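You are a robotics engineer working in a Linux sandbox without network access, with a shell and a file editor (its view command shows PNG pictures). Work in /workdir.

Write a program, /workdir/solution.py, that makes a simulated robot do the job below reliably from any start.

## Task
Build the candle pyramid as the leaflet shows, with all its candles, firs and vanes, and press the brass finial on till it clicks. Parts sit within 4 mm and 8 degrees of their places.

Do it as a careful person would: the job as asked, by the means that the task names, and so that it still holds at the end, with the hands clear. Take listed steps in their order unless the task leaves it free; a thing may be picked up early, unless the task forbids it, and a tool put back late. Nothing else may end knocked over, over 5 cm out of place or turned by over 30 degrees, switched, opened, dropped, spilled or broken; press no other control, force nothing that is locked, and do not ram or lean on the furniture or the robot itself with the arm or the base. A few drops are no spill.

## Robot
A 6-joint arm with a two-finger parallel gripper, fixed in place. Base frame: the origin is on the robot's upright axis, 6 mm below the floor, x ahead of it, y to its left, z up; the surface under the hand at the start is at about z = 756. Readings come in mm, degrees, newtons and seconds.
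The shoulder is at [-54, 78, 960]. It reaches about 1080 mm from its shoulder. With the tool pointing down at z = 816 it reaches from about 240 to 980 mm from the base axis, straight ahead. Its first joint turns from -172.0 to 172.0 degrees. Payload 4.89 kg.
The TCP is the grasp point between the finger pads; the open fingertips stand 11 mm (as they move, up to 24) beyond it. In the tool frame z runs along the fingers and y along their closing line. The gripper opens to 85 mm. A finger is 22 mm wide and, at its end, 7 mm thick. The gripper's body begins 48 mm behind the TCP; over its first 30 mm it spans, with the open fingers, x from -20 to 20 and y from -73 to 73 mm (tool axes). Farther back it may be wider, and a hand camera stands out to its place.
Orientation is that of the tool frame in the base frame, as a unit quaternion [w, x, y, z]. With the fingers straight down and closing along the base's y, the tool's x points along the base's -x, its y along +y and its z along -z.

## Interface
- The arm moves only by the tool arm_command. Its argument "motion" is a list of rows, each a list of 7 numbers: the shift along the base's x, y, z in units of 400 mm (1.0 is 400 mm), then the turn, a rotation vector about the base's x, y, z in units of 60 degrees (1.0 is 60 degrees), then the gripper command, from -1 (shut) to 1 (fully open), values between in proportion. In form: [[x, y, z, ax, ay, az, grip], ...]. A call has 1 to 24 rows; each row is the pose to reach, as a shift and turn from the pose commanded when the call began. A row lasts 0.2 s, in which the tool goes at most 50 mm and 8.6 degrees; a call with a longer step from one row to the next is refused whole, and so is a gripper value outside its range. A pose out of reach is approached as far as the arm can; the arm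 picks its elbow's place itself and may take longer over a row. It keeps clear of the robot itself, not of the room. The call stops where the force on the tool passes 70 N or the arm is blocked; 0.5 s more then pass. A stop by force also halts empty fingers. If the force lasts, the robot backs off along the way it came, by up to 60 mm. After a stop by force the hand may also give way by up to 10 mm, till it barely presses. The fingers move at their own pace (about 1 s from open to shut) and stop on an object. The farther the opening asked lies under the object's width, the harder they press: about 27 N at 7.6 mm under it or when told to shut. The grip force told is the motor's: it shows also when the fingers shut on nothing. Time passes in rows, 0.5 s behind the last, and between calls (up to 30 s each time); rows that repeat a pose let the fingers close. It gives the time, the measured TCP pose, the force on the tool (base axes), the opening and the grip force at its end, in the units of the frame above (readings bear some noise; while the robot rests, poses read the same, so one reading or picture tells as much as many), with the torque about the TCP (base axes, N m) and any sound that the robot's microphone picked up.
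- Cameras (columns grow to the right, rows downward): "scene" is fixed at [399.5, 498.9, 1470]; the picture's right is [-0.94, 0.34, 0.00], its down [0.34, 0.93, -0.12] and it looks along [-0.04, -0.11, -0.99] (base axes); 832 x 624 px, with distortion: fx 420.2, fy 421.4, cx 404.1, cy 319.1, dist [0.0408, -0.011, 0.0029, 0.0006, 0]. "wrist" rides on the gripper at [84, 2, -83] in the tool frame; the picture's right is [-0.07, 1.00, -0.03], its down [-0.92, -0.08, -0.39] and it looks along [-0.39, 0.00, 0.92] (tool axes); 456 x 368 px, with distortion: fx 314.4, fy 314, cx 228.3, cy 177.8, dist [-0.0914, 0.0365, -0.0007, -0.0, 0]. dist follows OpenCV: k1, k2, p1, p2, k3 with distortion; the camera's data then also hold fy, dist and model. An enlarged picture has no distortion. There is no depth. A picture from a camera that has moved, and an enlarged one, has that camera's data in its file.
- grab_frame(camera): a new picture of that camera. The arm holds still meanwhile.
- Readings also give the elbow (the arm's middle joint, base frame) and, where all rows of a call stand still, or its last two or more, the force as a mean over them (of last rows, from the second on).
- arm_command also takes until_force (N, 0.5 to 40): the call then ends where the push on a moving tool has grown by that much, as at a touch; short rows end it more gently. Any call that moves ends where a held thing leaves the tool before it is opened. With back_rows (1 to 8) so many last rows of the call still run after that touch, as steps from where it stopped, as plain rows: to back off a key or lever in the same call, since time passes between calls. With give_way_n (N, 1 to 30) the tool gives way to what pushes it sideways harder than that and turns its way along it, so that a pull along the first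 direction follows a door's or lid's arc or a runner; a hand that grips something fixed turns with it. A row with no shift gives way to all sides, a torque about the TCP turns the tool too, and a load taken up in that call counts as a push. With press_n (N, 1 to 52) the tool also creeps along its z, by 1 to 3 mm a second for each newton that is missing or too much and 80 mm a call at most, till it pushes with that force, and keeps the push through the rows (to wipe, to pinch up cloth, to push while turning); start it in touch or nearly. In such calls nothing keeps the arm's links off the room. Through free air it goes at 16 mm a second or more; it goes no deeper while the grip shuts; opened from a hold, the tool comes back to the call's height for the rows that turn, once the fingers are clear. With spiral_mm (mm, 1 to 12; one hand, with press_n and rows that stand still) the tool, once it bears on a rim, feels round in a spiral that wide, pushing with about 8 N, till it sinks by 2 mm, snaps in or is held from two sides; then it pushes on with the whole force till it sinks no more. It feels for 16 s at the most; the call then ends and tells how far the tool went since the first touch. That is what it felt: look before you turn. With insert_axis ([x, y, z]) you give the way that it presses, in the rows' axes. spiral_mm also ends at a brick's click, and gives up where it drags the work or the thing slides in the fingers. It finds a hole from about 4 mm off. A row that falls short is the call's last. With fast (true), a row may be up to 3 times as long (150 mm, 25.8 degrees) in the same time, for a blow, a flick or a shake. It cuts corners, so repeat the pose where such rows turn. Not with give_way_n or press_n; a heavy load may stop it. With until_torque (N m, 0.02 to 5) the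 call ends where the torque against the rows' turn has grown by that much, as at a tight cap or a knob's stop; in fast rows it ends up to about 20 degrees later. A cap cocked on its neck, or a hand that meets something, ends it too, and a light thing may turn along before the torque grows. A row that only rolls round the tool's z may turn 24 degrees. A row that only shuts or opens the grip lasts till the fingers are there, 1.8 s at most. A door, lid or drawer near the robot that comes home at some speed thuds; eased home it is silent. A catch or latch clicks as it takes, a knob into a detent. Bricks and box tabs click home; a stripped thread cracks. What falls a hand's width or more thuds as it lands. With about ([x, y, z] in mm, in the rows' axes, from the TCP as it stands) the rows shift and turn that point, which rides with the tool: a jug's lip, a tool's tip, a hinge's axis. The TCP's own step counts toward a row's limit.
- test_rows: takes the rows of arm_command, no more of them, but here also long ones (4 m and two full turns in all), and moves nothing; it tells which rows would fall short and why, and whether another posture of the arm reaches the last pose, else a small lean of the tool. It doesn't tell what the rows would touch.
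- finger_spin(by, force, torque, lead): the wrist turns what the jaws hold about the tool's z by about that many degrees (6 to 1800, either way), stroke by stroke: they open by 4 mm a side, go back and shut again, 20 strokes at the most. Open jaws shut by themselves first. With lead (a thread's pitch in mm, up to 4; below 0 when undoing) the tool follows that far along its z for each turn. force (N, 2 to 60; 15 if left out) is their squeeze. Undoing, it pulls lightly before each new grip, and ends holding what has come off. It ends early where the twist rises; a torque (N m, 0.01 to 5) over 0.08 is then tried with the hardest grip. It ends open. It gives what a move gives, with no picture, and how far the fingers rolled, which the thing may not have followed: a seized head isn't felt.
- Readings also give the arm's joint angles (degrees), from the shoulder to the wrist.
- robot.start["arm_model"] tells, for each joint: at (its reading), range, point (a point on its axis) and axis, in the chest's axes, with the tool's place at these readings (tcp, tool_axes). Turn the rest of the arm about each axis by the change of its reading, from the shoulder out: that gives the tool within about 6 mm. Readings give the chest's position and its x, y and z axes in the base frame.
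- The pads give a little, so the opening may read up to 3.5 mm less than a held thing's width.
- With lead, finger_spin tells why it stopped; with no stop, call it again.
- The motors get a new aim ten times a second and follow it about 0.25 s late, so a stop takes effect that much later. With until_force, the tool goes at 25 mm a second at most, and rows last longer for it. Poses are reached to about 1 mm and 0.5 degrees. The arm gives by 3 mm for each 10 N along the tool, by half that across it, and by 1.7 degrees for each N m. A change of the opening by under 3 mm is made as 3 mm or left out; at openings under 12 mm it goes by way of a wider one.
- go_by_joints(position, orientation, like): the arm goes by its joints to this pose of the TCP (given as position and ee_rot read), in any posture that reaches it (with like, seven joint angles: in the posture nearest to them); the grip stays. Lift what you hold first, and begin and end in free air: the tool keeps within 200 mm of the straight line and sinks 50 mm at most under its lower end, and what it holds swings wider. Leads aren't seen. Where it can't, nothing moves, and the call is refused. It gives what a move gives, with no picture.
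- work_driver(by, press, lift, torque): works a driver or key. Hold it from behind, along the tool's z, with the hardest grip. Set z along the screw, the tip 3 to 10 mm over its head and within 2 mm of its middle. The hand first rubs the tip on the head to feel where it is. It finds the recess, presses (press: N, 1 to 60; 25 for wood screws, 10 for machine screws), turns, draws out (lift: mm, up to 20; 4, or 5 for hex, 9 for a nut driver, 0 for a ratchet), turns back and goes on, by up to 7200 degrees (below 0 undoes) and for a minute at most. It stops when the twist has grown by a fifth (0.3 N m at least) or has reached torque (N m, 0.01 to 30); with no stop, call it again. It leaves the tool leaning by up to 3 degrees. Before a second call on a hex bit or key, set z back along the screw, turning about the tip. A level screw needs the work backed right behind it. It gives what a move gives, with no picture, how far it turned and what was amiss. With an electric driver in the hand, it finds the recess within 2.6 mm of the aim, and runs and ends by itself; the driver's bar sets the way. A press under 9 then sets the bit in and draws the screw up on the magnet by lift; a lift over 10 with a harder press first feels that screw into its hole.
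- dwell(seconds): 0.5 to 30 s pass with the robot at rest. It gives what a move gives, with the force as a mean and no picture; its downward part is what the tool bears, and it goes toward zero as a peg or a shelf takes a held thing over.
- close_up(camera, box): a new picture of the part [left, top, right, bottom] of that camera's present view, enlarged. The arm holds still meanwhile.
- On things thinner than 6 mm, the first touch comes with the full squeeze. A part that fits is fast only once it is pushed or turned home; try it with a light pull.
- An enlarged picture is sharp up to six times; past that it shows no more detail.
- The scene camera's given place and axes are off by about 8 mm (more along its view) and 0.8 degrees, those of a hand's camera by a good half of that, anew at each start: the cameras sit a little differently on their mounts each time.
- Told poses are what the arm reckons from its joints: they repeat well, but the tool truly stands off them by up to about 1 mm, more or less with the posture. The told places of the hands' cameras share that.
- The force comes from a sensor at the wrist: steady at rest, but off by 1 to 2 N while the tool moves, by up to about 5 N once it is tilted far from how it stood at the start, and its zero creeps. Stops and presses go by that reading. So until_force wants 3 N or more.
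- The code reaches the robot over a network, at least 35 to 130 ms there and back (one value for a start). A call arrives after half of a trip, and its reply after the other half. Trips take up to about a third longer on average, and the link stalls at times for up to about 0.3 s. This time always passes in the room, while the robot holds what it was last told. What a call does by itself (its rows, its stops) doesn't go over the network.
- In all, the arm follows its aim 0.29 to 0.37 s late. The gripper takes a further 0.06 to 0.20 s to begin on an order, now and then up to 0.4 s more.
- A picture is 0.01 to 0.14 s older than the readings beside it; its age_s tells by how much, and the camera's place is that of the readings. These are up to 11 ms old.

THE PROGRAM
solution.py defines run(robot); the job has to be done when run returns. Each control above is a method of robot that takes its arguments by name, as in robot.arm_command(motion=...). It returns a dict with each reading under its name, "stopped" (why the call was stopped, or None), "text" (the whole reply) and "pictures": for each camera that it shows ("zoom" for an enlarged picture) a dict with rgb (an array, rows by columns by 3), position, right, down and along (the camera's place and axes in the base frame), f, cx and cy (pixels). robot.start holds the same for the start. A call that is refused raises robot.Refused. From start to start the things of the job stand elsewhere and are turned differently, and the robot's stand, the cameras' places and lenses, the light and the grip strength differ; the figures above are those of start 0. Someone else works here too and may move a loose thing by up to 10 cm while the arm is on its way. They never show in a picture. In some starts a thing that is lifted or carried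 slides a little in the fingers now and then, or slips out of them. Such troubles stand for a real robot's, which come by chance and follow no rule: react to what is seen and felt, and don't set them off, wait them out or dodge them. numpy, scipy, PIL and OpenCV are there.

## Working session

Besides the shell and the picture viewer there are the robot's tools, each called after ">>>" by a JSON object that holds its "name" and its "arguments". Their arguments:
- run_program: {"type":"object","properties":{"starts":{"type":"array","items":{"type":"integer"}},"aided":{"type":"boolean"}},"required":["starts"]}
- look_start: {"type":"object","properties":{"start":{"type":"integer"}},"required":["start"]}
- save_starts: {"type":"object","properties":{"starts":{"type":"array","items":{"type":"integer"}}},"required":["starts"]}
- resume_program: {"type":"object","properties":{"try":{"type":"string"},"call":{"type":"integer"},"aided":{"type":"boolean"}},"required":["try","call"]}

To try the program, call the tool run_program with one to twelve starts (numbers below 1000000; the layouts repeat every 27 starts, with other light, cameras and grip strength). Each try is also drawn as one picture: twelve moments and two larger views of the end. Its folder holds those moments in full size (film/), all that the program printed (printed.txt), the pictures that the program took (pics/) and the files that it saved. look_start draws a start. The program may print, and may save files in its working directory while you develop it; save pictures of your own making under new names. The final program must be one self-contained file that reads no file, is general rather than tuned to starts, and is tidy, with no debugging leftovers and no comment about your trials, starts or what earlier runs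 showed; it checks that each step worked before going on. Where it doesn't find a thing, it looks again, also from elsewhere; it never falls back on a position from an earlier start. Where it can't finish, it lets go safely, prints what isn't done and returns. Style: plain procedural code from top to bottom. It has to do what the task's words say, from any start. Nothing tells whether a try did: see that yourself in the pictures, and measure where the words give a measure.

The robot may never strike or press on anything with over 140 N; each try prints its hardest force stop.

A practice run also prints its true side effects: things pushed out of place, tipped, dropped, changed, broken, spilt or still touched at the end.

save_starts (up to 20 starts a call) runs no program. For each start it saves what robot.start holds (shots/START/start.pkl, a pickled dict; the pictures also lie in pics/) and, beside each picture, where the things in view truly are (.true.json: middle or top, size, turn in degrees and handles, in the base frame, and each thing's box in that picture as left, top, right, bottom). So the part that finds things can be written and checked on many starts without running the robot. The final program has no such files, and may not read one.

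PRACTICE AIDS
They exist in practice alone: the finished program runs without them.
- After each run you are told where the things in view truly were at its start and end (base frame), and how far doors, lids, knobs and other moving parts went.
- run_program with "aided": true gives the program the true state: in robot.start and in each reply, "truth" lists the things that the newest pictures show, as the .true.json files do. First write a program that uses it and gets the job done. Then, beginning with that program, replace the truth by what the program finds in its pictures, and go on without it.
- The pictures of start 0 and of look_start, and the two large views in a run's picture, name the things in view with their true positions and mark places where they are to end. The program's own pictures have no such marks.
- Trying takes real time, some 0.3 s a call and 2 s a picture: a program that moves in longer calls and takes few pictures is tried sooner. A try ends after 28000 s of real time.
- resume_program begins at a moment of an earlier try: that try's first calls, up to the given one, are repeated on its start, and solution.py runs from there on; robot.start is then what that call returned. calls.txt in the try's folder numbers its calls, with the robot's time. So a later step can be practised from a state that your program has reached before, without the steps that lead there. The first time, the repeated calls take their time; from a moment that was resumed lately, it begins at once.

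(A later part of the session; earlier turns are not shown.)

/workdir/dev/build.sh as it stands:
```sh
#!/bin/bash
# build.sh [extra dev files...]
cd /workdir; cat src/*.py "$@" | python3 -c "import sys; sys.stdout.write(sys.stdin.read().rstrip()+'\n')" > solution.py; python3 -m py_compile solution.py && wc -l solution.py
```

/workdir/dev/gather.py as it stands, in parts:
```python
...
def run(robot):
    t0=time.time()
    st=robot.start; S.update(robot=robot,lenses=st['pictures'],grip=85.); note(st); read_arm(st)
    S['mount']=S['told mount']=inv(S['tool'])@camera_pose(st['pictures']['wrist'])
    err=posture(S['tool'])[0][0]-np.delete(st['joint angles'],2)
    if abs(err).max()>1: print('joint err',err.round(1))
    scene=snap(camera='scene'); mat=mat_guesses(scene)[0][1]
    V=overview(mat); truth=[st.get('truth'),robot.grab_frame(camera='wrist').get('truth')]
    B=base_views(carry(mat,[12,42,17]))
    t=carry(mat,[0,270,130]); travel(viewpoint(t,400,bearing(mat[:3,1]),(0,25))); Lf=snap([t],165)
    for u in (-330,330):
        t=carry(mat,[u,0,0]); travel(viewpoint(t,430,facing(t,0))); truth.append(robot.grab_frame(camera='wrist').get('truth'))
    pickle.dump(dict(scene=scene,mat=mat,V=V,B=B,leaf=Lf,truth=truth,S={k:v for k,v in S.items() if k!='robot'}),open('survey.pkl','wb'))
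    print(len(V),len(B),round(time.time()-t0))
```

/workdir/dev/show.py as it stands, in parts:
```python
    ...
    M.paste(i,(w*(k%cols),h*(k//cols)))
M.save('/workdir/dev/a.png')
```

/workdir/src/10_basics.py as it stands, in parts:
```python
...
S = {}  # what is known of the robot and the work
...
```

>>> {"name": "run_program", "arguments": {"starts": [108,109,110], "aided": true}}

```text
start 108: the program ran to its end; ended at 67 s after 50 calls; force stops 0; side effects: none; picture: runs/009_start108/film.png
truly, at the start (base frame, mm): red pyramid candle middle [730.0, 247.0, 799.0], turned -13.0 degrees; red pyramid candle middle [740.0, 290.0, 799.0], turned 77.0 degrees; red pyramid candle middle [750.0, 333.0, 799.0], turned 96.0 degrees; red pyramid candle middle [759.0, 376.0, 799.0], turned 151.0 degrees; white turntable middle [416.0, 277.0, 780.0], turned -107.0 degrees; green peg fir middle [723.0, 352.0, 790.0], turned -69.0 degrees; green peg fir middle [778.0, 179.0, 782.0], turned -173.0 degrees; green peg fir middle [890.0, 264.0, 782.0], turned -114.0 degrees; pyramid shaft middle [799.0, 231.0, 831.0], turned 144.0 degrees; turned pillar middle [812.0, 286.0, 825.0], turned -13.0 degrees; turned pillar middle [804.0, 359.0, 825.0], turned -84.0 degrees; pyramid crossbar middle [837.0, 463.0, 770.0], turned 85.0 degrees; vane hub middle [535.0, 257.0, 771.0], turned 120.0 degrees; pyramid vane middle [284.0, 342.0, 777.0], turned 167.0 degrees; pyramid vane middle [295.0, 388.0, 777.0], turned 167.0 degrees; pyramid vane middle [305.0, 434.0, 777.0], turned 167.0 degrees
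truly, at the end (base frame, mm): red pyramid candle middle [730.0, 247.0, 799.0], turned -13.0 degrees; red pyramid candle middle [740.0, 290.0, 799.0], turned 77.0 degrees; red pyramid candle middle [750.0, 333.0, 799.0], turned 96.0 degrees; red pyramid candle middle [759.0, 376.0, 799.0], turned 151.0 degrees; white turntable middle [416.0, 277.0, 780.0], turned -107.0 degrees; green peg fir middle [723.0, 352.0, 790.0], turned -69.0 degrees; green peg fir middle [778.0, 179.0, 782.0], turned -173.0 degrees; green peg fir middle [890.0, 264.0, 782.0], turned -114.0 degrees; pyramid shaft middle [799.0, 231.0, 831.0], turned 144.0 degrees; turned pillar middle [812.0, 286.0, 825.0], turned -13.0 degrees; turned pillar middle [804.0, 359.0, 825.0], turned -84.0 degrees; pyramid crossbar middle [837.0, 463.0, 770.0], turned 85.0 degrees; vane hub middle [535.0, 257.0, 771.0], turned 120.0 degrees; pyramid vane middle [284.0, 342.0, 777.0], turned 167.0 degrees; pyramid vane middle [295.0, 388.0, 777.0], turned 167.0 degrees; pyramid vane middle [305.0, 434.0, 777.0], turned 167.0 degrees
15 6 48

start 109: the program ran to its end; ended at 66 s after 50 calls; force stops 0; side effects: none; picture: runs/009_start109/film.png
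truly, at the start (base frame, mm): red pyramid candle middle [676.0, 437.0, 785.0], turned -7.0 degrees; red pyramid candle middle [656.0, 481.0, 785.0], turned 177.0 degrees; red pyramid candle middle [686.0, 525.0, 785.0], turned -30.0 degrees; red pyramid candle middle [692.0, 569.0, 785.0], turned 92.0 degrees; white turntable middle [360.0, 501.0, 767.0], turned -12.0 degrees; green peg fir middle [818.0, 395.0, 769.0], turned 38.0 degrees; green peg fir middle [539.0, 447.0, 776.0], turned 162.0 degrees; green peg fir middle [506.0, 391.0, 769.0], turned 16.0 degrees; pyramid shaft middle [746.0, 428.0, 818.0], turned 31.0 degrees; turned pillar middle [753.0, 484.0, 812.0], turned -7.0 degrees; turned pillar middle [779.0, 518.0, 811.0], turned 165.0 degrees; pyramid crossbar middle [784.0, 627.0, 756.0], turned 41.0 degrees; vane hub middle [460.0, 497.0, 758.0], turned -73.0 degrees; pyramid vane middle [221.0, 487.0, 764.0], turned 173.0 degrees; pyramid vane middle [227.0, 534.0, 764.0], turned 173.0 degrees; pyramid vane middle [232.0, 581.0, 764.0], turned 173.0 degrees
truly, at the end (base frame, mm): red pyramid candle middle [676.0, 437.0, 785.0], turned -7.0 degrees; red pyramid candle middle [656.0, 481.0, 785.0], turned 177.0 degrees; red pyramid candle middle [686.0, 525.0, 785.0], turned -30.0 degrees; red pyramid candle middle [692.0, 569.0, 785.0], turned 92.0 degrees; white turntable middle [360.0, 501.0, 767.0], turned -12.0 degrees; green peg fir middle [818.0, 395.0, 769.0], turned 38.0 degrees; green peg fir middle [539.0, 447.0, 776.0], turned 162.0 degrees; green peg fir middle [506.0, 391.0, 769.0], turned 16.0 degrees; pyramid shaft middle [746.0, 428.0, 818.0], turned 31.0 degrees; turned pillar middle [753.0, 484.0, 812.0], turned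 -7.0 degrees; turned pillar middle [779.0, 518.0, 811.0], turned 165.0 degrees; pyramid crossbar middle [784.0, 627.0, 756.0], turned 41.0 degrees; vane hub middle [460.0, 497.0, 758.0], turned -73.0 degrees; pyramid vane middle [221.0, 487.0, 764.0], turned 173.0 degrees; pyramid vane middle [227.0, 534.0, 764.0], turned 173.0 degrees; pyramid vane middle [232.0, 581.0, 764.0], turned 173.0 degrees
15 6 50

start 110: the program ran to its end; ended at 66 s after 50 calls; force stops 0; side effects: none; picture: runs/009_start110/film.png
truly, at the start (base frame, mm): red pyramid candle middle [722.0, 431.0, 796.0], turned -158.0 degrees; red pyramid candle middle [736.0, 500.0, 796.0], turned -104.0 degrees; red pyramid candle middle [739.0, 544.0, 796.0], turned -84.0 degrees; red pyramid candle middle [721.0, 591.0, 796.0], turned -150.0 degrees; white turntable middle [395.0, 493.0, 777.0], turned -162.0 degrees; green peg fir middle [624.0, 435.0, 787.0], turned 138.0 degrees; green peg fir middle [904.0, 666.0, 779.0], turned -108.0 degrees; green peg fir middle [689.0, 403.0, 779.0], turned 174.0 degrees; pyramid shaft middle [831.0, 560.0, 828.0], turned -167.0 degrees; turned pillar middle [807.0, 507.0, 822.0], turned -131.0 degrees; turned pillar middle [802.0, 450.0, 822.0], turned -71.0 degrees; pyramid crossbar middle [850.0, 712.0, 767.0], turned -126.0 degrees; vane hub middle [558.0, 489.0, 769.0], turned -48.0 degrees; pyramid vane middle [277.0, 487.0, 774.0], turned 175.0 degrees; pyramid vane middle [281.0, 534.0, 775.0], turned 176.0 degrees; pyramid vane middle [285.0, 581.0, 775.0], turned 176.0 degrees
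truly, at the end (base frame, mm): red pyramid candle middle [722.0, 431.0, 796.0], turned -158.0 degrees; red pyramid candle middle [736.0, 500.0, 796.0], turned -104.0 degrees; red pyramid candle middle [739.0, 544.0, 796.0], turned -84.0 degrees; red pyramid candle middle [721.0, 591.0, 796.0], turned -150.0 degrees; white turntable middle [395.0, 493.0, 777.0], turned -162.0 degrees; green peg fir middle [624.0, 435.0, 787.0], turned 138.0 degrees; green peg fir middle [904.0, 666.0, 779.0], turned -108.0 degrees; green peg fir middle [689.0, 403.0, 779.0], turned 174.0 degrees; pyramid shaft middle [831.0, 560.0, 828.0], turned -167.0 degrees; turned pillar middle [807.0, 507.0, 822.0], turned -131.0 degrees; turned pillar middle [802.0, 450.0, 822.0], turned -71.0 degrees; pyramid crossbar middle [850.0, 712.0, 767.0], turned -126.0 degrees; vane hub middle [558.0, 489.0, 769.0], turned -48.0 degrees; pyramid vane middle [277.0, 487.0, 774.0], turned 175.0 degrees; pyramid vane middle [281.0, 534.0, 775.0], turned 176.0 degrees; pyramid vane middle [285.0, 581.0, 775.0], turned 176.0 degrees
15 6 48
```

```bash
cd /workdir && ls runs
```

```text
002_start1
004_start0
005_start0
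006_start0
007_start0
009_start108
009_start109
009_start110
```

```bash
cd /workdir && cat > dev/lib.py <<'EOF'
import glob,pickle,json,time,sys,os
for _f in sorted(glob.glob('/workdir/src/*.py')): exec(compile(open(_f).read(),_f,'exec'))
np.set_printoptions(suppress=True,linewidth=200,precision=2)
def load(start):
    D=pickle.load(open(sorted(glob.glob(f'/workdir/runs/*_start{start}/survey.pkl'))[-1],'rb')); S.clear(); S.update(D['S']); return D
def mont(ims,cols,w=456,out='/workdir/dev/a.png',names=None):
    ims=[cv2.resize(i,(w,int(i.shape[0]*w/i.shape[1])),interpolation=cv2.INTER_AREA) for i in ims]; h=max(i.shape[0] for i in ims)
    M=np.zeros((h*(-(-len(ims)//cols)),w*cols,3),np.uint8)
    for k,i in enumerate(ims):
        i=np.ascontiguousarray(i); cv2.putText(i,str(names[k] if names else k),(3,12),0,0.42,(255,255,0),1,cv2.LINE_AA)
        M[h*(k//cols):h*(k//cols)+i.shape[0],w*(k%cols):w*(k%cols+1)]=i
    cv2.imwrite(out,M[...,::-1])
EOF
python3 - <<'EOF'
exec(open('dev/lib.py').read())
D=load(110); mont([v['rgb'] for v in D['V']+D['B']],7,270)
mont([load(s)['leaf']['rgb'][::-1,::-1] for s in (108,109)],2,800,'dev/b.png')
EOF
```

```text
(no output)
```

View /workdir/dev/a.png

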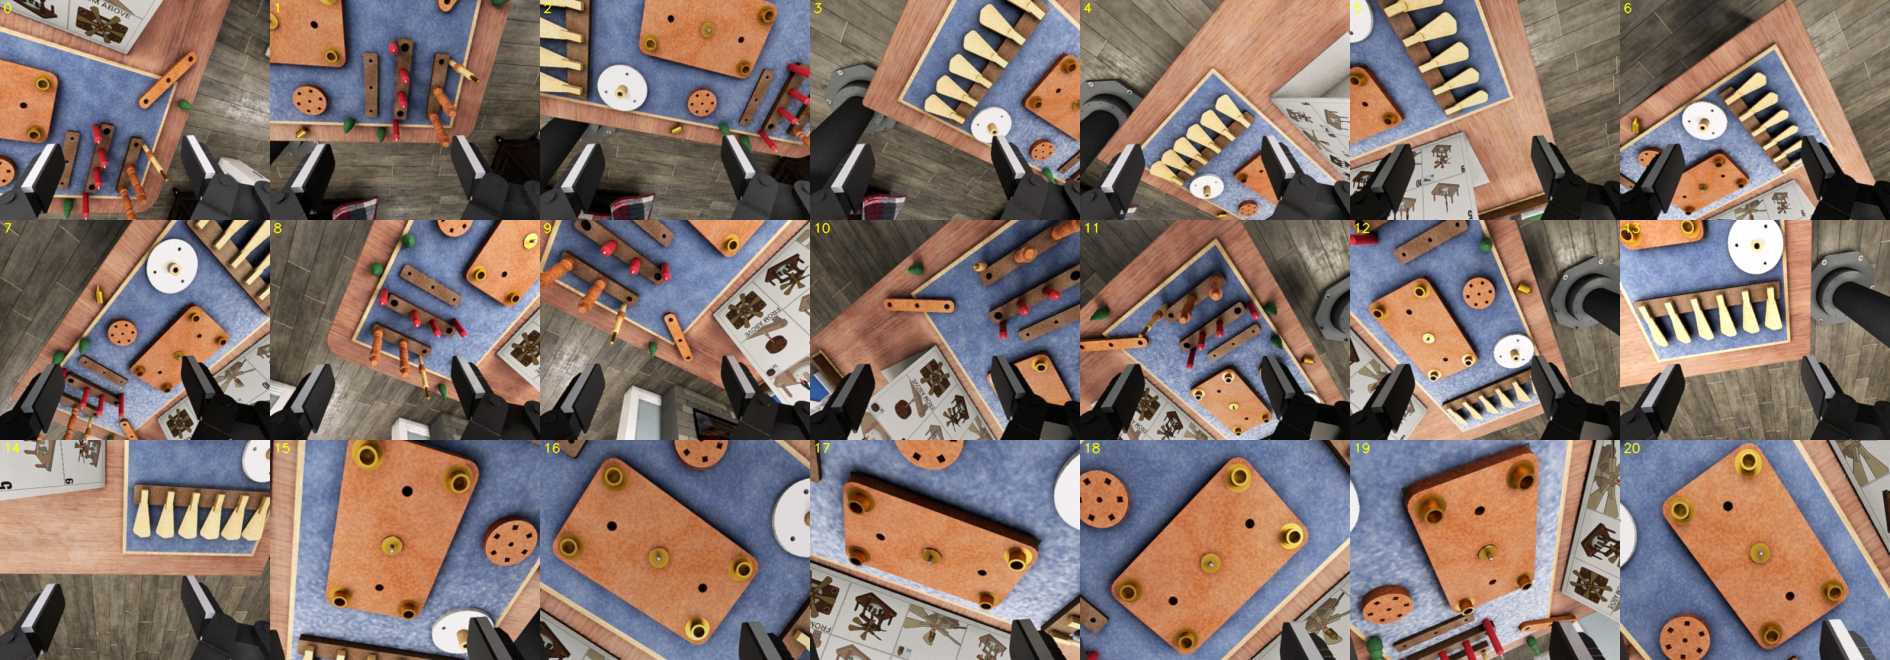

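View /workdir/dev/b.png

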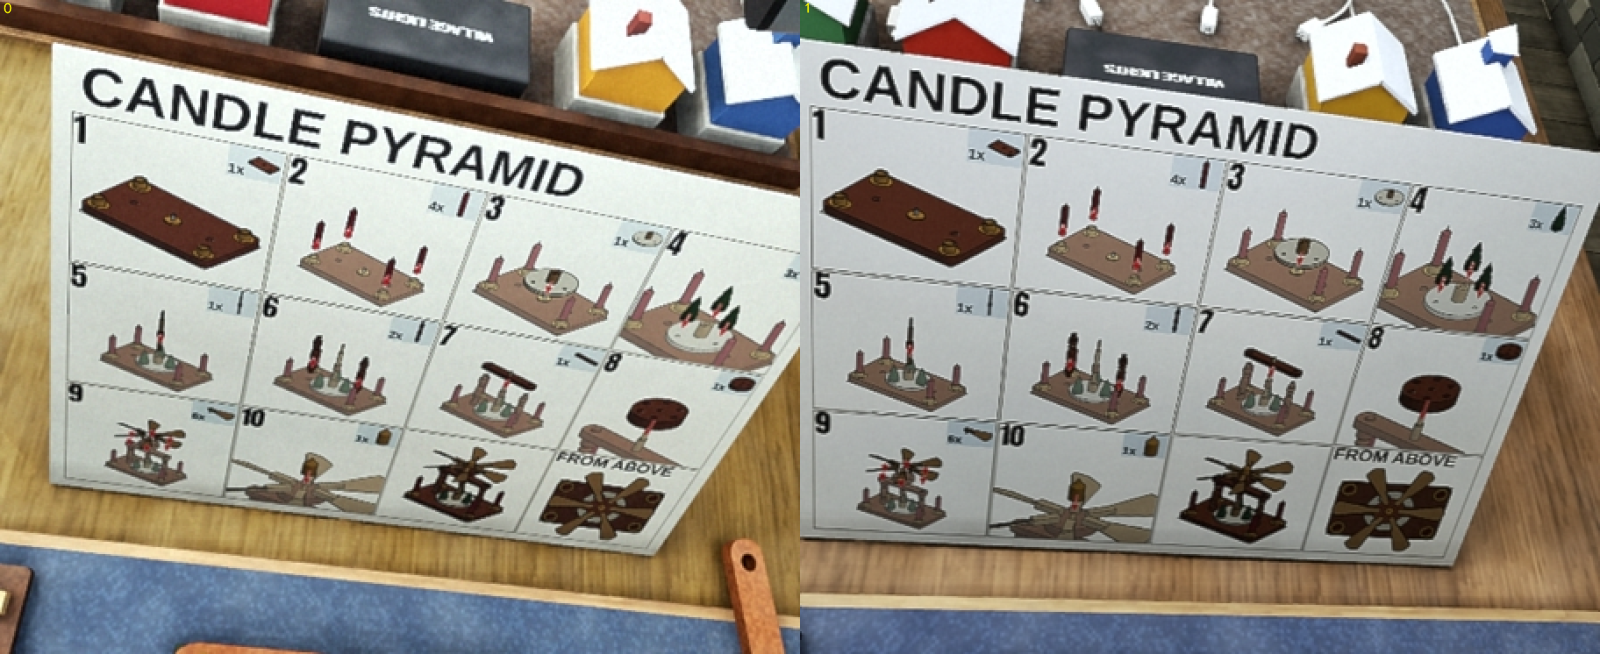

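```bash
cd /workdir && sed -i 's/Lf=snap(\[t\],165)/Lf=snap([t],175); Lf["more"]=[snap([carry(mat,q)],55) for q in ([150,215,35],[150,300,165])]/' dev/gather.py && dev/build.sh dev/gather.py
```

```text
320 solution.py
```

>>> {"name": "run_program", "arguments": {"starts": [111,112,113,114,115,116,117,118,119,120,121,122], "aided": true}}

```text
start 111: the program ran to its end; ended at 69 s after 52 calls; force stops 0; side effects: none; picture: runs/010_start111/film.png
truly, at the start (base frame, mm): red pyramid candle middle [624.0, 475.0, 799.0], turned 81.0 degrees; red pyramid candle middle [627.0, 520.0, 799.0], turned -97.0 degrees; red pyramid candle middle [630.0, 565.0, 799.0], turned 24.0 degrees; red pyramid candle middle [633.0, 611.0, 799.0], turned 18.0 degrees; white turntable middle [286.0, 508.0, 780.0], turned -113.0 degrees; green peg fir middle [605.0, 504.0, 783.0], turned -122.0 degrees; green peg fir middle [527.0, 533.0, 790.0], turned 108.0 degrees; green peg fir middle [591.0, 445.0, 790.0], turned 94.0 degrees; pyramid shaft middle [700.0, 528.0, 832.0], turned -88.0 degrees; turned pillar middle [696.0, 470.0, 826.0], turned 77.0 degrees; turned pillar middle [703.0, 586.0, 826.0], turned -86.0 degrees; pyramid crossbar middle [626.0, 710.0, 769.0], turned 10.0 degrees; vane hub middle [435.0, 472.0, 771.0], turned 17.0 degrees; pyramid vane middle [158.0, 501.0, 777.0], turned 176.0 degrees; pyramid vane middle [162.0, 549.0, 777.0], turned 176.0 degrees; pyramid vane middle [165.0, 597.0, 777.0], turned 176.0 degrees
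truly, at the end (base frame, mm): red pyramid candle middle [624.0, 475.0, 799.0], turned 81.0 degrees; red pyramid candle middle [627.0, 520.0, 799.0], turned -97.0 degrees; red pyramid candle middle [630.0, 565.0, 799.0], turned 24.0 degrees; red pyramid candle middle [633.0, 611.0, 799.0], turned 18.0 degrees; white turntable middle [286.0, 508.0, 780.0], turned -113.0 degrees; green peg fir middle [605.0, 504.0, 783.0], turned -122.0 degrees; green peg fir middle [527.0, 533.0, 790.0], turned 108.0 degrees; green peg fir middle [591.0, 445.0, 790.0], turned 94.0 degrees; pyramid shaft middle [700.0, 528.0, 832.0], turned -88.0 degrees; turned pillar middle [696.0, 470.0, 826.0], turned 77.0 degrees; turned pillar middle [703.0, 586.0, 826.0], turned -86.0 degrees; pyramid crossbar middle [626.0, 710.0, 769.0], turned 10.0 degrees; vane hub middle [435.0, 472.0, 771.0], turned 17.0 degrees; pyramid vane middle [158.0, 501.0, 777.0], turned 176.0 degrees; pyramid vane middle [162.0, 549.0, 777.0], turned 176.0 degrees; pyramid vane middle [165.0, 597.0, 777.0], turned 176.0 degrees
15 6 54

start 112: the program ran to its end; ended at 68 s after 52 calls; force stops 0; side effects: none; picture: runs/010_start112/film.png
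truly, at the start (base frame, mm): red pyramid candle middle [754.0, 363.0, 792.0], turned -178.0 degrees; red pyramid candle middle [759.0, 429.0, 792.0], turned -141.0 degrees; red pyramid candle middle [766.0, 473.0, 792.0], turned -9.0 degrees; red pyramid candle middle [773.0, 517.0, 792.0], turned 74.0 degrees; white turntable middle [440.0, 466.0, 773.0], turned -16.0 degrees; green peg fir middle [908.0, 419.0, 775.0], turned 85.0 degrees; green peg fir middle [897.0, 351.0, 775.0], turned 47.0 degrees; green peg fir middle [650.0, 333.0, 775.0], turned 64.0 degrees; pyramid shaft middle [794.0, 368.0, 825.0], turned -153.0 degrees; turned pillar middle [831.0, 430.0, 818.0], turned -9.0 degrees; turned pillar middle [840.0, 486.0, 818.0], turned -9.0 degrees; pyramid crossbar middle [805.0, 603.0, 762.0], turned -24.0 degrees; vane hub middle [561.0, 409.0, 764.0], turned -17.0 degrees; pyramid vane middle [297.0, 450.0, 770.0], turned 171.0 degrees; pyramid vane middle [304.0, 497.0, 770.0], turned 171.0 degrees; pyramid vane middle [312.0, 544.0, 770.0], turned 171.0 degrees
truly, at the end (base frame, mm): red pyramid candle middle [754.0, 363.0, 792.0], turned -178.0 degrees; red pyramid candle middle [759.0, 429.0, 792.0], turned -141.0 degrees; red pyramid candle middle [766.0, 473.0, 792.0], turned -9.0 degrees; red pyramid candle middle [773.0, 517.0, 792.0], turned 74.0 degrees; white turntable middle [440.0, 466.0, 773.0], turned -16.0 degrees; green peg fir middle [908.0, 419.0, 775.0], turned 85.0 degrees; green peg fir middle [897.0, 351.0, 775.0], turned 47.0 degrees; green peg fir middle [650.0, 333.0, 775.0], turned 64.0 degrees; pyramid shaft middle [794.0, 368.0, 825.0], turned -153.0 degrees; turned pillar middle [831.0, 430.0, 818.0], turned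 -9.0 degrees; turned pillar middle [840.0, 486.0, 818.0], turned -9.0 degrees; pyramid crossbar middle [805.0, 603.0, 762.0], turned -24.0 degrees; vane hub middle [561.0, 409.0, 764.0], turned -17.0 degrees; pyramid vane middle [297.0, 450.0, 770.0], turned 171.0 degrees; pyramid vane middle [304.0, 497.0, 770.0], turned 171.0 degrees; pyramid vane middle [312.0, 544.0, 770.0], turned 171.0 degrees
15 6 53

start 113: the program ran to its end; ended at 67 s after 52 calls; force stops 0; side effects: none; picture: runs/010_start113/film.png
truly, at the start (base frame, mm): red pyramid candle middle [754.0, 296.0, 796.0], turned -65.0 degrees; red pyramid candle middle [761.0, 341.0, 796.0], turned -58.0 degrees; red pyramid candle middle [768.0, 387.0, 796.0], turned -41.0 degrees; red pyramid candle middle [757.0, 454.0, 796.0], turned 49.0 degrees; white turntable middle [431.0, 341.0, 777.0], turned -72.0 degrees; green peg fir middle [663.0, 307.0, 787.0], turned 15.0 degrees; green peg fir middle [757.0, 257.0, 787.0], turned 3.0 degrees; green peg fir middle [787.0, 223.0, 779.0], turned 72.0 degrees; pyramid shaft middle [842.0, 423.0, 830.0], turned -136.0 degrees; turned pillar middle [836.0, 342.0, 824.0], turned -16.0 degrees; turned pillar middle [827.0, 284.0, 824.0], turned -176.0 degrees; pyramid crossbar middle [799.0, 503.0, 766.0], turned -171.0 degrees; vane hub middle [556.0, 341.0, 768.0], turned -124.0 degrees; pyramid vane middle [282.0, 366.0, 774.0], turned 171.0 degrees; pyramid vane middle [289.0, 414.0, 774.0], turned 171.0 degrees; pyramid vane middle [297.0, 463.0, 774.0], turned 171.0 degrees
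truly, at the end (base frame, mm): red pyramid candle middle [754.0, 296.0, 796.0], turned -65.0 degrees; red pyramid candle middle [761.0, 341.0, 796.0], turned -58.0 degrees; red pyramid candle middle [768.0, 387.0, 796.0], turned -41.0 degrees; red pyramid candle middle [757.0, 454.0, 796.0], turned 49.0 degrees; white turntable middle [431.0, 341.0, 777.0], turned -72.0 degrees; green peg fir middle [663.0, 307.0, 787.0], turned 15.0 degrees; green peg fir middle [757.0, 257.0, 787.0], turned 3.0 degrees; green peg fir middle [787.0, 223.0, 779.0], turned 72.0 degrees; pyramid shaft middle [842.0, 423.0, 830.0], turned -136.0 degrees; turned pillar middle [836.0, 342.0, 824.0], turned -16.0 degrees; turned pillar middle [827.0, 284.0, 824.0], turned -176.0 degrees; pyramid crossbar middle [799.0, 503.0, 766.0], turned -171.0 degrees; vane hub middle [556.0, 341.0, 768.0], turned -124.0 degrees; pyramid vane middle [282.0, 366.0, 774.0], turned 171.0 degrees; pyramid vane middle [289.0, 414.0, 774.0], turned 171.0 degrees; pyramid vane middle [297.0, 463.0, 774.0], turned 171.0 degrees
15 6 53

start 114: the program ran to its end; ended at 65 s after 52 calls; force stops 0; side effects: none; picture: runs/010_start114/film.png
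truly, at the start (base frame, mm): red pyramid candle middle [740.0, 467.0, 782.0], turned 104.0 degrees; red pyramid candle middle [716.0, 525.0, 782.0], turned 57.0 degrees; red pyramid candle middle [714.0, 568.0, 782.0], turned -41.0 degrees; red pyramid candle middle [711.0, 636.0, 782.0], turned -96.0 degrees; white turntable middle [421.0, 473.0, 763.0], turned -95.0 degrees; green peg fir middle [625.0, 453.0, 773.0], turned 47.0 degrees; green peg fir middle [882.0, 579.0, 765.0], turned -50.0 degrees; green peg fir middle [866.0, 518.0, 765.0], turned 57.0 degrees; pyramid shaft middle [787.0, 484.0, 814.0], turned 9.0 degrees; turned pillar middle [785.0, 539.0, 807.0], turned 2.0 degrees; turned pillar middle [783.0, 594.0, 807.0], turned 2.0 degrees; pyramid crossbar middle [811.0, 707.0, 753.0], turned 69.0 degrees; vane hub middle [512.0, 429.0, 754.0], turned -179.0 degrees; pyramid vane middle [239.0, 389.0, 745.0], turned 151.0 degrees; pyramid vane middle [268.0, 507.0, 761.0], turned -178.0 degrees; pyramid vane middle [267.0, 553.0, 761.0], turned -178.0 degrees
truly, at the end (base frame, mm): red pyramid candle middle [740.0, 467.0, 782.0], turned 104.0 degrees; red pyramid candle middle [716.0, 525.0, 782.0], turned 57.0 degrees; red pyramid candle middle [714.0, 568.0, 782.0], turned -41.0 degrees; red pyramid candle middle [711.0, 636.0, 782.0], turned -96.0 degrees; white turntable middle [421.0, 473.0, 763.0], turned -95.0 degrees; green peg fir middle [625.0, 453.0, 773.0], turned 47.0 degrees; green peg fir middle [882.0, 579.0, 765.0], turned -50.0 degrees; green peg fir middle [866.0, 518.0, 765.0], turned 57.0 degrees; pyramid shaft middle [787.0, 484.0, 814.0], turned 9.0 degrees; turned pillar middle [785.0, 539.0, 807.0], turned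 2.0 degrees; turned pillar middle [783.0, 594.0, 807.0], turned 2.0 degrees; pyramid crossbar middle [811.0, 707.0, 753.0], turned 69.0 degrees; vane hub middle [512.0, 429.0, 754.0], turned -179.0 degrees; pyramid vane middle [239.0, 389.0, 745.0], turned 151.0 degrees; pyramid vane middle [268.0, 507.0, 761.0], turned -178.0 degrees; pyramid vane middle [267.0, 553.0, 761.0], turned -178.0 degrees
15 6 48

start 115: the program ran to its end; ended at 67 s after 52 calls; force stops 0; side effects: none; picture: runs/010_start115/film.png
truly, at the start (base frame, mm): red pyramid candle middle [628.0, 480.0, 799.0], turned -129.0 degrees; red pyramid candle middle [592.0, 558.0, 799.0], turned -68.0 degrees; red pyramid candle middle [640.0, 578.0, 799.0], turned -62.0 degrees; red pyramid candle middle [596.0, 641.0, 799.0], turned 113.0 degrees; white turntable middle [294.0, 473.0, 780.0], turned -13.0 degrees; green peg fir middle [719.0, 632.0, 790.0], turned 131.0 degrees; green peg fir middle [514.0, 490.0, 790.0], turned -87.0 degrees; green peg fir middle [757.0, 456.0, 783.0], turned -32.0 degrees; pyramid shaft middle [662.0, 615.0, 832.0], turned 53.0 degrees; turned pillar middle [688.0, 559.0, 825.0], turned 94.0 degrees; turned pillar middle [669.0, 479.0, 825.0], turned -43.0 degrees; pyramid crossbar middle [689.0, 728.0, 770.0], turned 62.0 degrees; vane hub middle [431.0, 473.0, 772.0], turned -177.0 degrees; pyramid vane middle [160.0, 507.0, 778.0], turned 179.0 degrees; pyramid vane middle [161.0, 554.0, 778.0], turned 179.0 degrees; pyramid vane middle [161.0, 601.0, 778.0], turned 179.0 degrees
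truly, at the end (base frame, mm): red pyramid candle middle [628.0, 480.0, 799.0], turned -129.0 degrees; red pyramid candle middle [592.0, 558.0, 799.0], turned -68.0 degrees; red pyramid candle middle [640.0, 578.0, 799.0], turned -62.0 degrees; red pyramid candle middle [596.0, 641.0, 799.0], turned 113.0 degrees; white turntable middle [294.0, 473.0, 780.0], turned -13.0 degrees; green peg fir middle [719.0, 632.0, 790.0], turned 131.0 degrees; green peg fir middle [514.0, 490.0, 790.0], turned -87.0 degrees; green peg fir middle [757.0, 456.0, 783.0], turned -32.0 degrees; pyramid shaft middle [662.0, 615.0, 832.0], turned 53.0 degrees; turned pillar middle [688.0, 559.0, 825.0], turned 94.0 degrees; turned pillar middle [669.0, 479.0, 825.0], turned -43.0 degrees; pyramid crossbar middle [689.0, 728.0, 770.0], turned 62.0 degrees; vane hub middle [431.0, 473.0, 772.0], turned -177.0 degrees; pyramid vane middle [160.0, 507.0, 778.0], turned 179.0 degrees; pyramid vane middle [161.0, 554.0, 778.0], turned 179.0 degrees; pyramid vane middle [161.0, 601.0, 778.0], turned 179.0 degrees
15 6 50

start 116: the program ran to its end; ended at 71 s after 52 calls; force stops 0; side effects: none; picture: runs/010_start116/film.png
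truly, at the start (base frame, mm): red pyramid candle middle [731.0, 203.0, 796.0], turned 59.0 degrees; red pyramid candle middle [741.0, 246.0, 796.0], turned -13.0 degrees; red pyramid candle middle [752.0, 289.0, 796.0], turned -84.0 degrees; red pyramid candle middle [781.0, 313.0, 796.0], turned 166.0 degrees; white turntable middle [406.0, 307.0, 777.0], turned 58.0 degrees; green peg fir middle [628.0, 190.0, 787.0], turned 55.0 degrees; green peg fir middle [849.0, 253.0, 787.0], turned -70.0 degrees; green peg fir middle [643.0, 283.0, 787.0], turned -27.0 degrees; pyramid shaft middle [788.0, 233.0, 829.0], turned -151.0 degrees; turned pillar middle [774.0, 202.0, 822.0], turned -168.0 degrees; turned pillar middle [797.0, 291.0, 822.0], turned -26.0 degrees; pyramid crossbar middle [874.0, 439.0, 767.0], turned -156.0 degrees; vane hub middle [520.0, 253.0, 769.0], turned -39.0 degrees; pyramid vane middle [215.0, 261.0, 761.0], turned 143.0 degrees; pyramid vane middle [299.0, 352.0, 775.0], turned 166.0 degrees; pyramid vane middle [310.0, 397.0, 775.0], turned 166.0 degrees
truly, at the end (base frame, mm): red pyramid candle middle [731.0, 203.0, 796.0], turned 59.0 degrees; red pyramid candle middle [741.0, 246.0, 796.0], turned -13.0 degrees; red pyramid candle middle [752.0, 289.0, 796.0], turned -84.0 degrees; red pyramid candle middle [781.0, 313.0, 796.0], turned 166.0 degrees; white turntable middle [406.0, 307.0, 777.0], turned 58.0 degrees; green peg fir middle [628.0, 190.0, 787.0], turned 55.0 degrees; green peg fir middle [849.0, 253.0, 787.0], turned -70.0 degrees; green peg fir middle [643.0, 283.0, 787.0], turned -27.0 degrees; pyramid shaft middle [788.0, 233.0, 829.0], turned -151.0 degrees; turned pillar middle [774.0, 202.0, 822.0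], turned -168.0 degrees; turned pillar middle [797.0, 291.0, 822.0], turned -26.0 degrees; pyramid crossbar middle [874.0, 439.0, 767.0], turned -156.0 degrees; vane hub middle [520.0, 253.0, 769.0], turned -39.0 degrees; pyramid vane middle [215.0, 261.0, 761.0], turned 143.0 degrees; pyramid vane middle [299.0, 352.0, 775.0], turned 166.0 degrees; pyramid vane middle [310.0, 397.0, 775.0], turned 166.0 degrees
15 6 54

start 117: the program ran to its end; ended at 70 s after 52 calls; force stops 0; side effects: none; picture: runs/010_start117/film.png
truly, at the start (base frame, mm): red pyramid candle middle [596.0, 505.0, 789.0], turned 170.0 degrees; red pyramid candle middle [584.0, 571.0, 789.0], turned -113.0 degrees; red pyramid candle middle [575.0, 615.0, 789.0], turned -113.0 degrees; red pyramid candle middle [537.0, 657.0, 789.0], turned -49.0 degrees; white turntable middle [301.0, 470.0, 770.0], turned 151.0 degrees; green peg fir middle [517.0, 453.0, 772.0], turned -146.0 degrees; green peg fir middle [710.0, 482.0, 772.0], turned 25.0 degrees; green peg fir middle [534.0, 524.0, 781.0], turned -149.0 degrees; pyramid shaft middle [664.0, 541.0, 822.0], turned -125.0 degrees; turned pillar middle [652.0, 597.0, 816.0], turned -25.0 degrees; turned pillar middle [614.0, 656.0, 816.0], turned -117.0 degrees; pyramid crossbar middle [644.0, 807.0, 759.0], turned 33.0 degrees; vane hub middle [397.0, 445.0, 761.0], turned -165.0 degrees; pyramid vane middle [90.0, 372.0, 756.0], turned 168.0 degrees; pyramid vane middle [127.0, 476.0, 767.0], turned -169.0 degrees; pyramid vane middle [118.0, 524.0, 767.0], turned -169.0 degrees
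truly, at the end (base frame, mm): red pyramid candle middle [596.0, 505.0, 789.0], turned 170.0 degrees; red pyramid candle middle [584.0, 571.0, 789.0], turned -113.0 degrees; red pyramid candle middle [575.0, 615.0, 789.0], turned -113.0 degrees; red pyramid candle middle [537.0, 657.0, 789.0], turned -49.0 degrees; white turntable middle [301.0, 470.0, 770.0], turned 151.0 degrees; green peg fir middle [517.0, 453.0, 772.0], turned -146.0 degrees; green peg fir middle [710.0, 482.0, 772.0], turned 25.0 degrees; green peg fir middle [534.0, 524.0, 781.0], turned -149.0 degrees; pyramid shaft middle [664.0, 541.0, 822.0], turned -125.0 degrees; turned pillar middle [652.0, 597.0, 816.0], turned -25.0 degrees; turned pillar middle [614.0, 656.0, 816.0], turned -117.0 degrees; pyramid crossbar middle [644.0, 807.0, 759.0], turned 33.0 degrees; vane hub middle [397.0, 445.0, 761.0], turned -165.0 degrees; pyramid vane middle [90.0, 372.0, 756.0], turned 168.0 degrees; pyramid vane middle [127.0, 476.0, 767.0], turned -169.0 degrees; pyramid vane middle [118.0, 524.0, 767.0], turned -169.0 degrees
15 6 53

start 118: the program ran to its end; ended at 68 s after 52 calls; force stops 0; side effects: none; picture: runs/010_start118/film.png
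truly, at the start (base frame, mm): red pyramid candle middle [715.0, 433.0, 790.0], turned -7.0 degrees; red pyramid candle middle [718.0, 477.0, 790.0], turned 178.0 degrees; red pyramid candle middle [720.0, 522.0, 790.0], turned 48.0 degrees; red pyramid candle middle [723.0, 566.0, 790.0], turned -81.0 degrees; white turntable middle [389.0, 432.0, 771.0], turned -151.0 degrees; green peg fir middle [833.0, 537.0, 781.0], turned -164.0 degrees; green peg fir middle [714.0, 378.0, 774.0], turned 179.0 degrees; green peg fir middle [614.0, 444.0, 781.0], turned 32.0 degrees; pyramid shaft middle [777.0, 567.0, 823.0], turned 133.0 degrees; turned pillar middle [790.0, 485.0, 817.0], turned -161.0 degrees; turned pillar middle [786.0, 429.0, 817.0], turned -87.0 degrees; pyramid crossbar middle [834.0, 651.0, 761.0], turned 38.0 degrees; vane hub middle [509.0, 439.0, 763.0], turned -32.0 degrees; pyramid vane middle [255.0, 454.0, 769.0], turned 177.0 degrees; pyramid vane middle [258.0, 501.0, 769.0], turned 177.0 degrees; pyramid vane middle [261.0, 549.0, 769.0], turned 177.0 degrees
truly, at the end (base frame, mm): red pyramid candle middle [715.0, 433.0, 790.0], turned -7.0 degrees; red pyramid candle middle [718.0, 477.0, 790.0], turned 178.0 degrees; red pyramid candle middle [720.0, 522.0, 790.0], turned 48.0 degrees; red pyramid candle middle [723.0, 566.0, 790.0], turned -81.0 degrees; white turntable middle [389.0, 432.0, 771.0], turned -151.0 degrees; green peg fir middle [833.0, 537.0, 781.0], turned -164.0 degrees; green peg fir middle [714.0, 378.0, 774.0], turned 179.0 degrees; green peg fir middle [614.0, 444.0, 781.0], turned 32.0 degrees; pyramid shaft middle [777.0, 567.0, 823.0], turned 133.0 degrees; turned pillar middle [790.0, 485.0, 817.0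], turned -161.0 degrees; turned pillar middle [786.0, 429.0, 817.0], turned -87.0 degrees; pyramid crossbar middle [834.0, 651.0, 761.0], turned 38.0 degrees; vane hub middle [509.0, 439.0, 763.0], turned -32.0 degrees; pyramid vane middle [255.0, 454.0, 769.0], turned 177.0 degrees; pyramid vane middle [258.0, 501.0, 769.0], turned 177.0 degrees; pyramid vane middle [261.0, 549.0, 769.0], turned 177.0 degrees
15 6 52

start 119: the program ran to its end; ended at 68 s after 52 calls; force stops 0; side effects: none; picture: runs/010_start119/film.png
truly, at the start (base frame, mm): red pyramid candle middle [683.0, 362.0, 784.0], turned -106.0 degrees; red pyramid candle middle [659.0, 420.0, 784.0], turned 90.0 degrees; red pyramid candle middle [684.0, 453.0, 784.0], turned 46.0 degrees; red pyramid candle middle [685.0, 499.0, 784.0], turned 75.0 degrees; white turntable middle [360.0, 331.0, 765.0], turned 172.0 degrees; green peg fir middle [592.0, 325.0, 775.0], turned 60.0 degrees; green peg fir middle [574.0, 367.0, 775.0], turned 112.0 degrees; green peg fir middle [798.0, 342.0, 775.0], turned -46.0 degrees; pyramid shaft middle [780.0, 459.0, 818.0], turned 44.0 degrees; turned pillar middle [756.0, 361.0, 811.0], turned 111.0 degrees; turned pillar middle [734.0, 420.0, 811.0], turned -71.0 degrees; pyramid crossbar middle [722.0, 574.0, 754.0], turned -40.0 degrees; vane hub middle [496.0, 327.0, 756.0], turned -41.0 degrees; pyramid vane middle [211.0, 365.0, 762.0], turned 179.0 degrees; pyramid vane middle [212.0, 413.0, 762.0], turned 179.0 degrees; pyramid vane middle [212.0, 462.0, 762.0], turned 179.0 degrees
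truly, at the end (base frame, mm): red pyramid candle middle [683.0, 362.0, 784.0], turned -106.0 degrees; red pyramid candle middle [659.0, 420.0, 784.0], turned 90.0 degrees; red pyramid candle middle [684.0, 453.0, 784.0], turned 46.0 degrees; red pyramid candle middle [685.0, 499.0, 784.0], turned 75.0 degrees; white turntable middle [360.0, 331.0, 765.0], turned 172.0 degrees; green peg fir middle [592.0, 325.0, 775.0], turned 60.0 degrees; green peg fir middle [574.0, 367.0, 775.0], turned 112.0 degrees; green peg fir middle [798.0, 342.0, 775.0], turned -46.0 degrees; pyramid shaft middle [780.0, 459.0, 818.0], turned 44.0 degrees; turned pillar middle [756.0, 361.0, 811.0], turned 111.0 degrees; turned pillar middle [734.0, 420.0, 811.0], turned -71.0 degrees; pyramid crossbar middle [722.0, 574.0, 754.0], turned -40.0 degrees; vane hub middle [496.0, 327.0, 756.0], turned -41.0 degrees; pyramid vane middle [211.0, 365.0, 762.0], turned 179.0 degrees; pyramid vane middle [212.0, 413.0, 762.0], turned 179.0 degrees; pyramid vane middle [212.0, 462.0, 762.0], turned 179.0 degrees
15 6 51

start 120: the program ran to its end; ended at 68 s after 52 calls; force stops 0; side effects: none; picture: runs/010_start120/film.png
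truly, at the start (base frame, mm): red pyramid candle middle [552.0, 438.0, 793.0], turned 7.0 degrees; red pyramid candle middle [547.0, 481.0, 793.0], turned -51.0 degrees; red pyramid candle middle [542.0, 525.0, 793.0], turned 100.0 degrees; red pyramid candle middle [560.0, 567.0, 793.0], turned -134.0 degrees; white turntable middle [209.0, 394.0, 774.0], turned -53.0 degrees; green peg fir middle [696.0, 520.0, 777.0], turned -51.0 degrees; green peg fir middle [521.0, 437.0, 784.0], turned 59.0 degrees; green peg fir middle [480.0, 533.0, 785.0], turned 6.0 degrees; pyramid shaft middle [601.0, 447.0, 825.0], turned -117.0 degrees; turned pillar middle [615.0, 501.0, 819.0], turned 44.0 degrees; turned pillar middle [608.0, 556.0, 819.0], turned 159.0 degrees; pyramid crossbar middle [555.0, 689.0, 764.0], turned -94.0 degrees; vane hub middle [366.0, 392.0, 766.0], turned -52.0 degrees; pyramid vane middle [29.0, 334.0, 758.0], turned 163.0 degrees; pyramid vane middle [100.0, 429.0, 772.0], turned -174.0 degrees; pyramid vane middle [95.0, 475.0, 772.0], turned -174.0 degrees
truly, at the end (base frame, mm): red pyramid candle middle [552.0, 438.0, 793.0], turned 7.0 degrees; red pyramid candle middle [547.0, 481.0, 793.0], turned -51.0 degrees; red pyramid candle middle [542.0, 525.0, 793.0], turned 100.0 degrees; red pyramid candle middle [560.0, 567.0, 793.0], turned -134.0 degrees; white turntable middle [209.0, 394.0, 774.0], turned -53.0 degrees; green peg fir middle [696.0, 520.0, 777.0], turned -51.0 degrees; green peg fir middle [521.0, 437.0, 784.0], turned 59.0 degrees; green peg fir middle [480.0, 533.0, 785.0], turned 6.0 degrees; pyramid shaft middle [601.0, 447.0, 825.0], turned -117.0 degrees; turned pillar middle [615.0, 501.0, 819.0], turned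 44.0 degrees; turned pillar middle [608.0, 556.0, 819.0], turned 159.0 degrees; pyramid crossbar middle [555.0, 689.0, 764.0], turned -94.0 degrees; vane hub middle [366.0, 392.0, 766.0], turned -52.0 degrees; pyramid vane middle [29.0, 334.0, 758.0], turned 163.0 degrees; pyramid vane middle [100.0, 429.0, 772.0], turned -174.0 degrees; pyramid vane middle [95.0, 475.0, 772.0], turned -174.0 degrees
15 6 53

start 121: the program ran to its end; ended at 70 s after 52 calls; force stops 0; side effects: none; picture: runs/010_start121/film.png
truly, at the start (base frame, mm): red pyramid candle middle [779.0, 184.0, 800.0], turned -62.0 degrees; red pyramid candle middle [790.0, 226.0, 800.0], turned -178.0 degrees; red pyramid candle middle [779.0, 281.0, 800.0], turned 101.0 degrees; red pyramid candle middle [812.0, 310.0, 800.0], turned 42.0 degrees; white turntable middle [483.0, 267.0, 782.0], turned -97.0 degrees; green peg fir middle [772.0, 115.0, 784.0], turned -65.0 degrees; green peg fir middle [634.0, 272.0, 792.0], turned -48.0 degrees; green peg fir middle [929.0, 187.0, 784.0], turned -160.0 degrees; pyramid shaft middle [838.0, 234.0, 832.0], turned -95.0 degrees; turned pillar middle [819.0, 172.0, 826.0], turned -103.0 degrees; turned pillar middle [874.0, 274.0, 826.0], turned 125.0 degrees; pyramid crossbar middle [857.0, 391.0, 772.0], turned -6.0 degrees; vane hub middle [583.0, 197.0, 774.0], turned -55.0 degrees; pyramid vane middle [343.0, 292.0, 779.0], turned 165.0 degrees; pyramid vane middle [355.0, 337.0, 779.0], turned 165.0 degrees; pyramid vane middle [367.0, 382.0, 779.0], turned 165.0 degrees
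truly, at the end (base frame, mm): red pyramid candle middle [779.0, 184.0, 800.0], turned -62.0 degrees; red pyramid candle middle [790.0, 226.0, 800.0], turned -178.0 degrees; red pyramid candle middle [779.0, 281.0, 800.0], turned 101.0 degrees; red pyramid candle middle [812.0, 310.0, 800.0], turned 42.0 degrees; white turntable middle [483.0, 267.0, 782.0], turned -97.0 degrees; green peg fir middle [772.0, 115.0, 784.0], turned -65.0 degrees; green peg fir middle [634.0, 272.0, 792.0], turned -48.0 degrees; green peg fir middle [929.0, 187.0, 784.0], turned -160.0 degrees; pyramid shaft middle [838.0, 234.0, 832.0], turned -95.0 degrees; turned pillar middle [819.0, 172.0, 826.0], turned -103.0 degrees; turned pillar middle [874.0, 274.0, 826.0], turned 125.0 degrees; pyramid crossbar middle [857.0, 391.0, 772.0], turned -6.0 degrees; vane hub middle [583.0, 197.0, 774.0], turned -55.0 degrees; pyramid vane middle [343.0, 292.0, 779.0], turned 165.0 degrees; pyramid vane middle [355.0, 337.0, 779.0], turned 165.0 degrees; pyramid vane middle [367.0, 382.0, 779.0], turned 165.0 degrees
15 6 52

start 122: the program ran to its end; ended at 71 s after 52 calls; force stops 0; side effects: none; picture: runs/010_start122/film.png
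truly, at the start (base frame, mm): red pyramid candle middle [692.0, 271.0, 792.0], turned 12.0 degrees; red pyramid candle middle [703.0, 314.0, 792.0], turned -56.0 degrees; red pyramid candle middle [686.0, 359.0, 792.0], turned 47.0 degrees; red pyramid candle middle [725.0, 398.0, 792.0], turned -68.0 degrees; white turntable middle [374.0, 383.0, 774.0], turned -120.0 degrees; green peg fir middle [588.0, 268.0, 784.0], turned 13.0 degrees; green peg fir middle [430.0, 262.0, 776.0], turned -83.0 degrees; green peg fir middle [858.0, 345.0, 776.0], turned -17.0 degrees; pyramid shaft middle [767.0, 371.0, 824.0], turned 86.0 degrees; turned pillar middle [773.0, 308.0, 818.0], turned -14.0 degrees; turned pillar middle [760.0, 254.0, 818.0], turned 151.0 degrees; pyramid crossbar middle [730.0, 484.0, 764.0], turned -45.0 degrees; vane hub middle [495.0, 351.0, 766.0], turned 171.0 degrees; pyramid vane middle [256.0, 378.0, 771.0], turned 166.0 degrees; pyramid vane middle [267.0, 423.0, 771.0], turned 166.0 degrees; pyramid vane middle [279.0, 468.0, 771.0], turned 166.0 degrees
truly, at the end (base frame, mm): red pyramid candle middle [692.0, 271.0, 792.0], turned 12.0 degrees; red pyramid candle middle [703.0, 314.0, 792.0], turned -56.0 degrees; red pyramid candle middle [686.0, 359.0, 792.0], turned 47.0 degrees; red pyramid candle middle [725.0, 398.0, 792.0], turned -68.0 degrees; white turntable middle [374.0, 383.0, 774.0], turned -120.0 degrees; green peg fir middle [588.0, 268.0, 784.0], turned 13.0 degrees; green peg fir middle [430.0, 262.0, 776.0], turned -83.0 degrees; green peg fir middle [858.0, 345.0, 776.0], turned -17.0 degrees; pyramid shaft middle [767.0, 371.0, 824.0], turned 86.0 degrees; turned pillar middle [773.0, 308.0, 818.0], turned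 -14.0 degrees; turned pillar middle [760.0, 254.0, 818.0], turned 151.0 degrees; pyramid crossbar middle [730.0, 484.0, 764.0], turned -45.0 degrees; vane hub middle [495.0, 351.0, 766.0], turned 171.0 degrees; pyramid vane middle [256.0, 378.0, 771.0], turned 166.0 degrees; pyramid vane middle [267.0, 423.0, 771.0], turned 166.0 degrees; pyramid vane middle [279.0, 468.0, 771.0], turned 166.0 degrees
15 6 56
```

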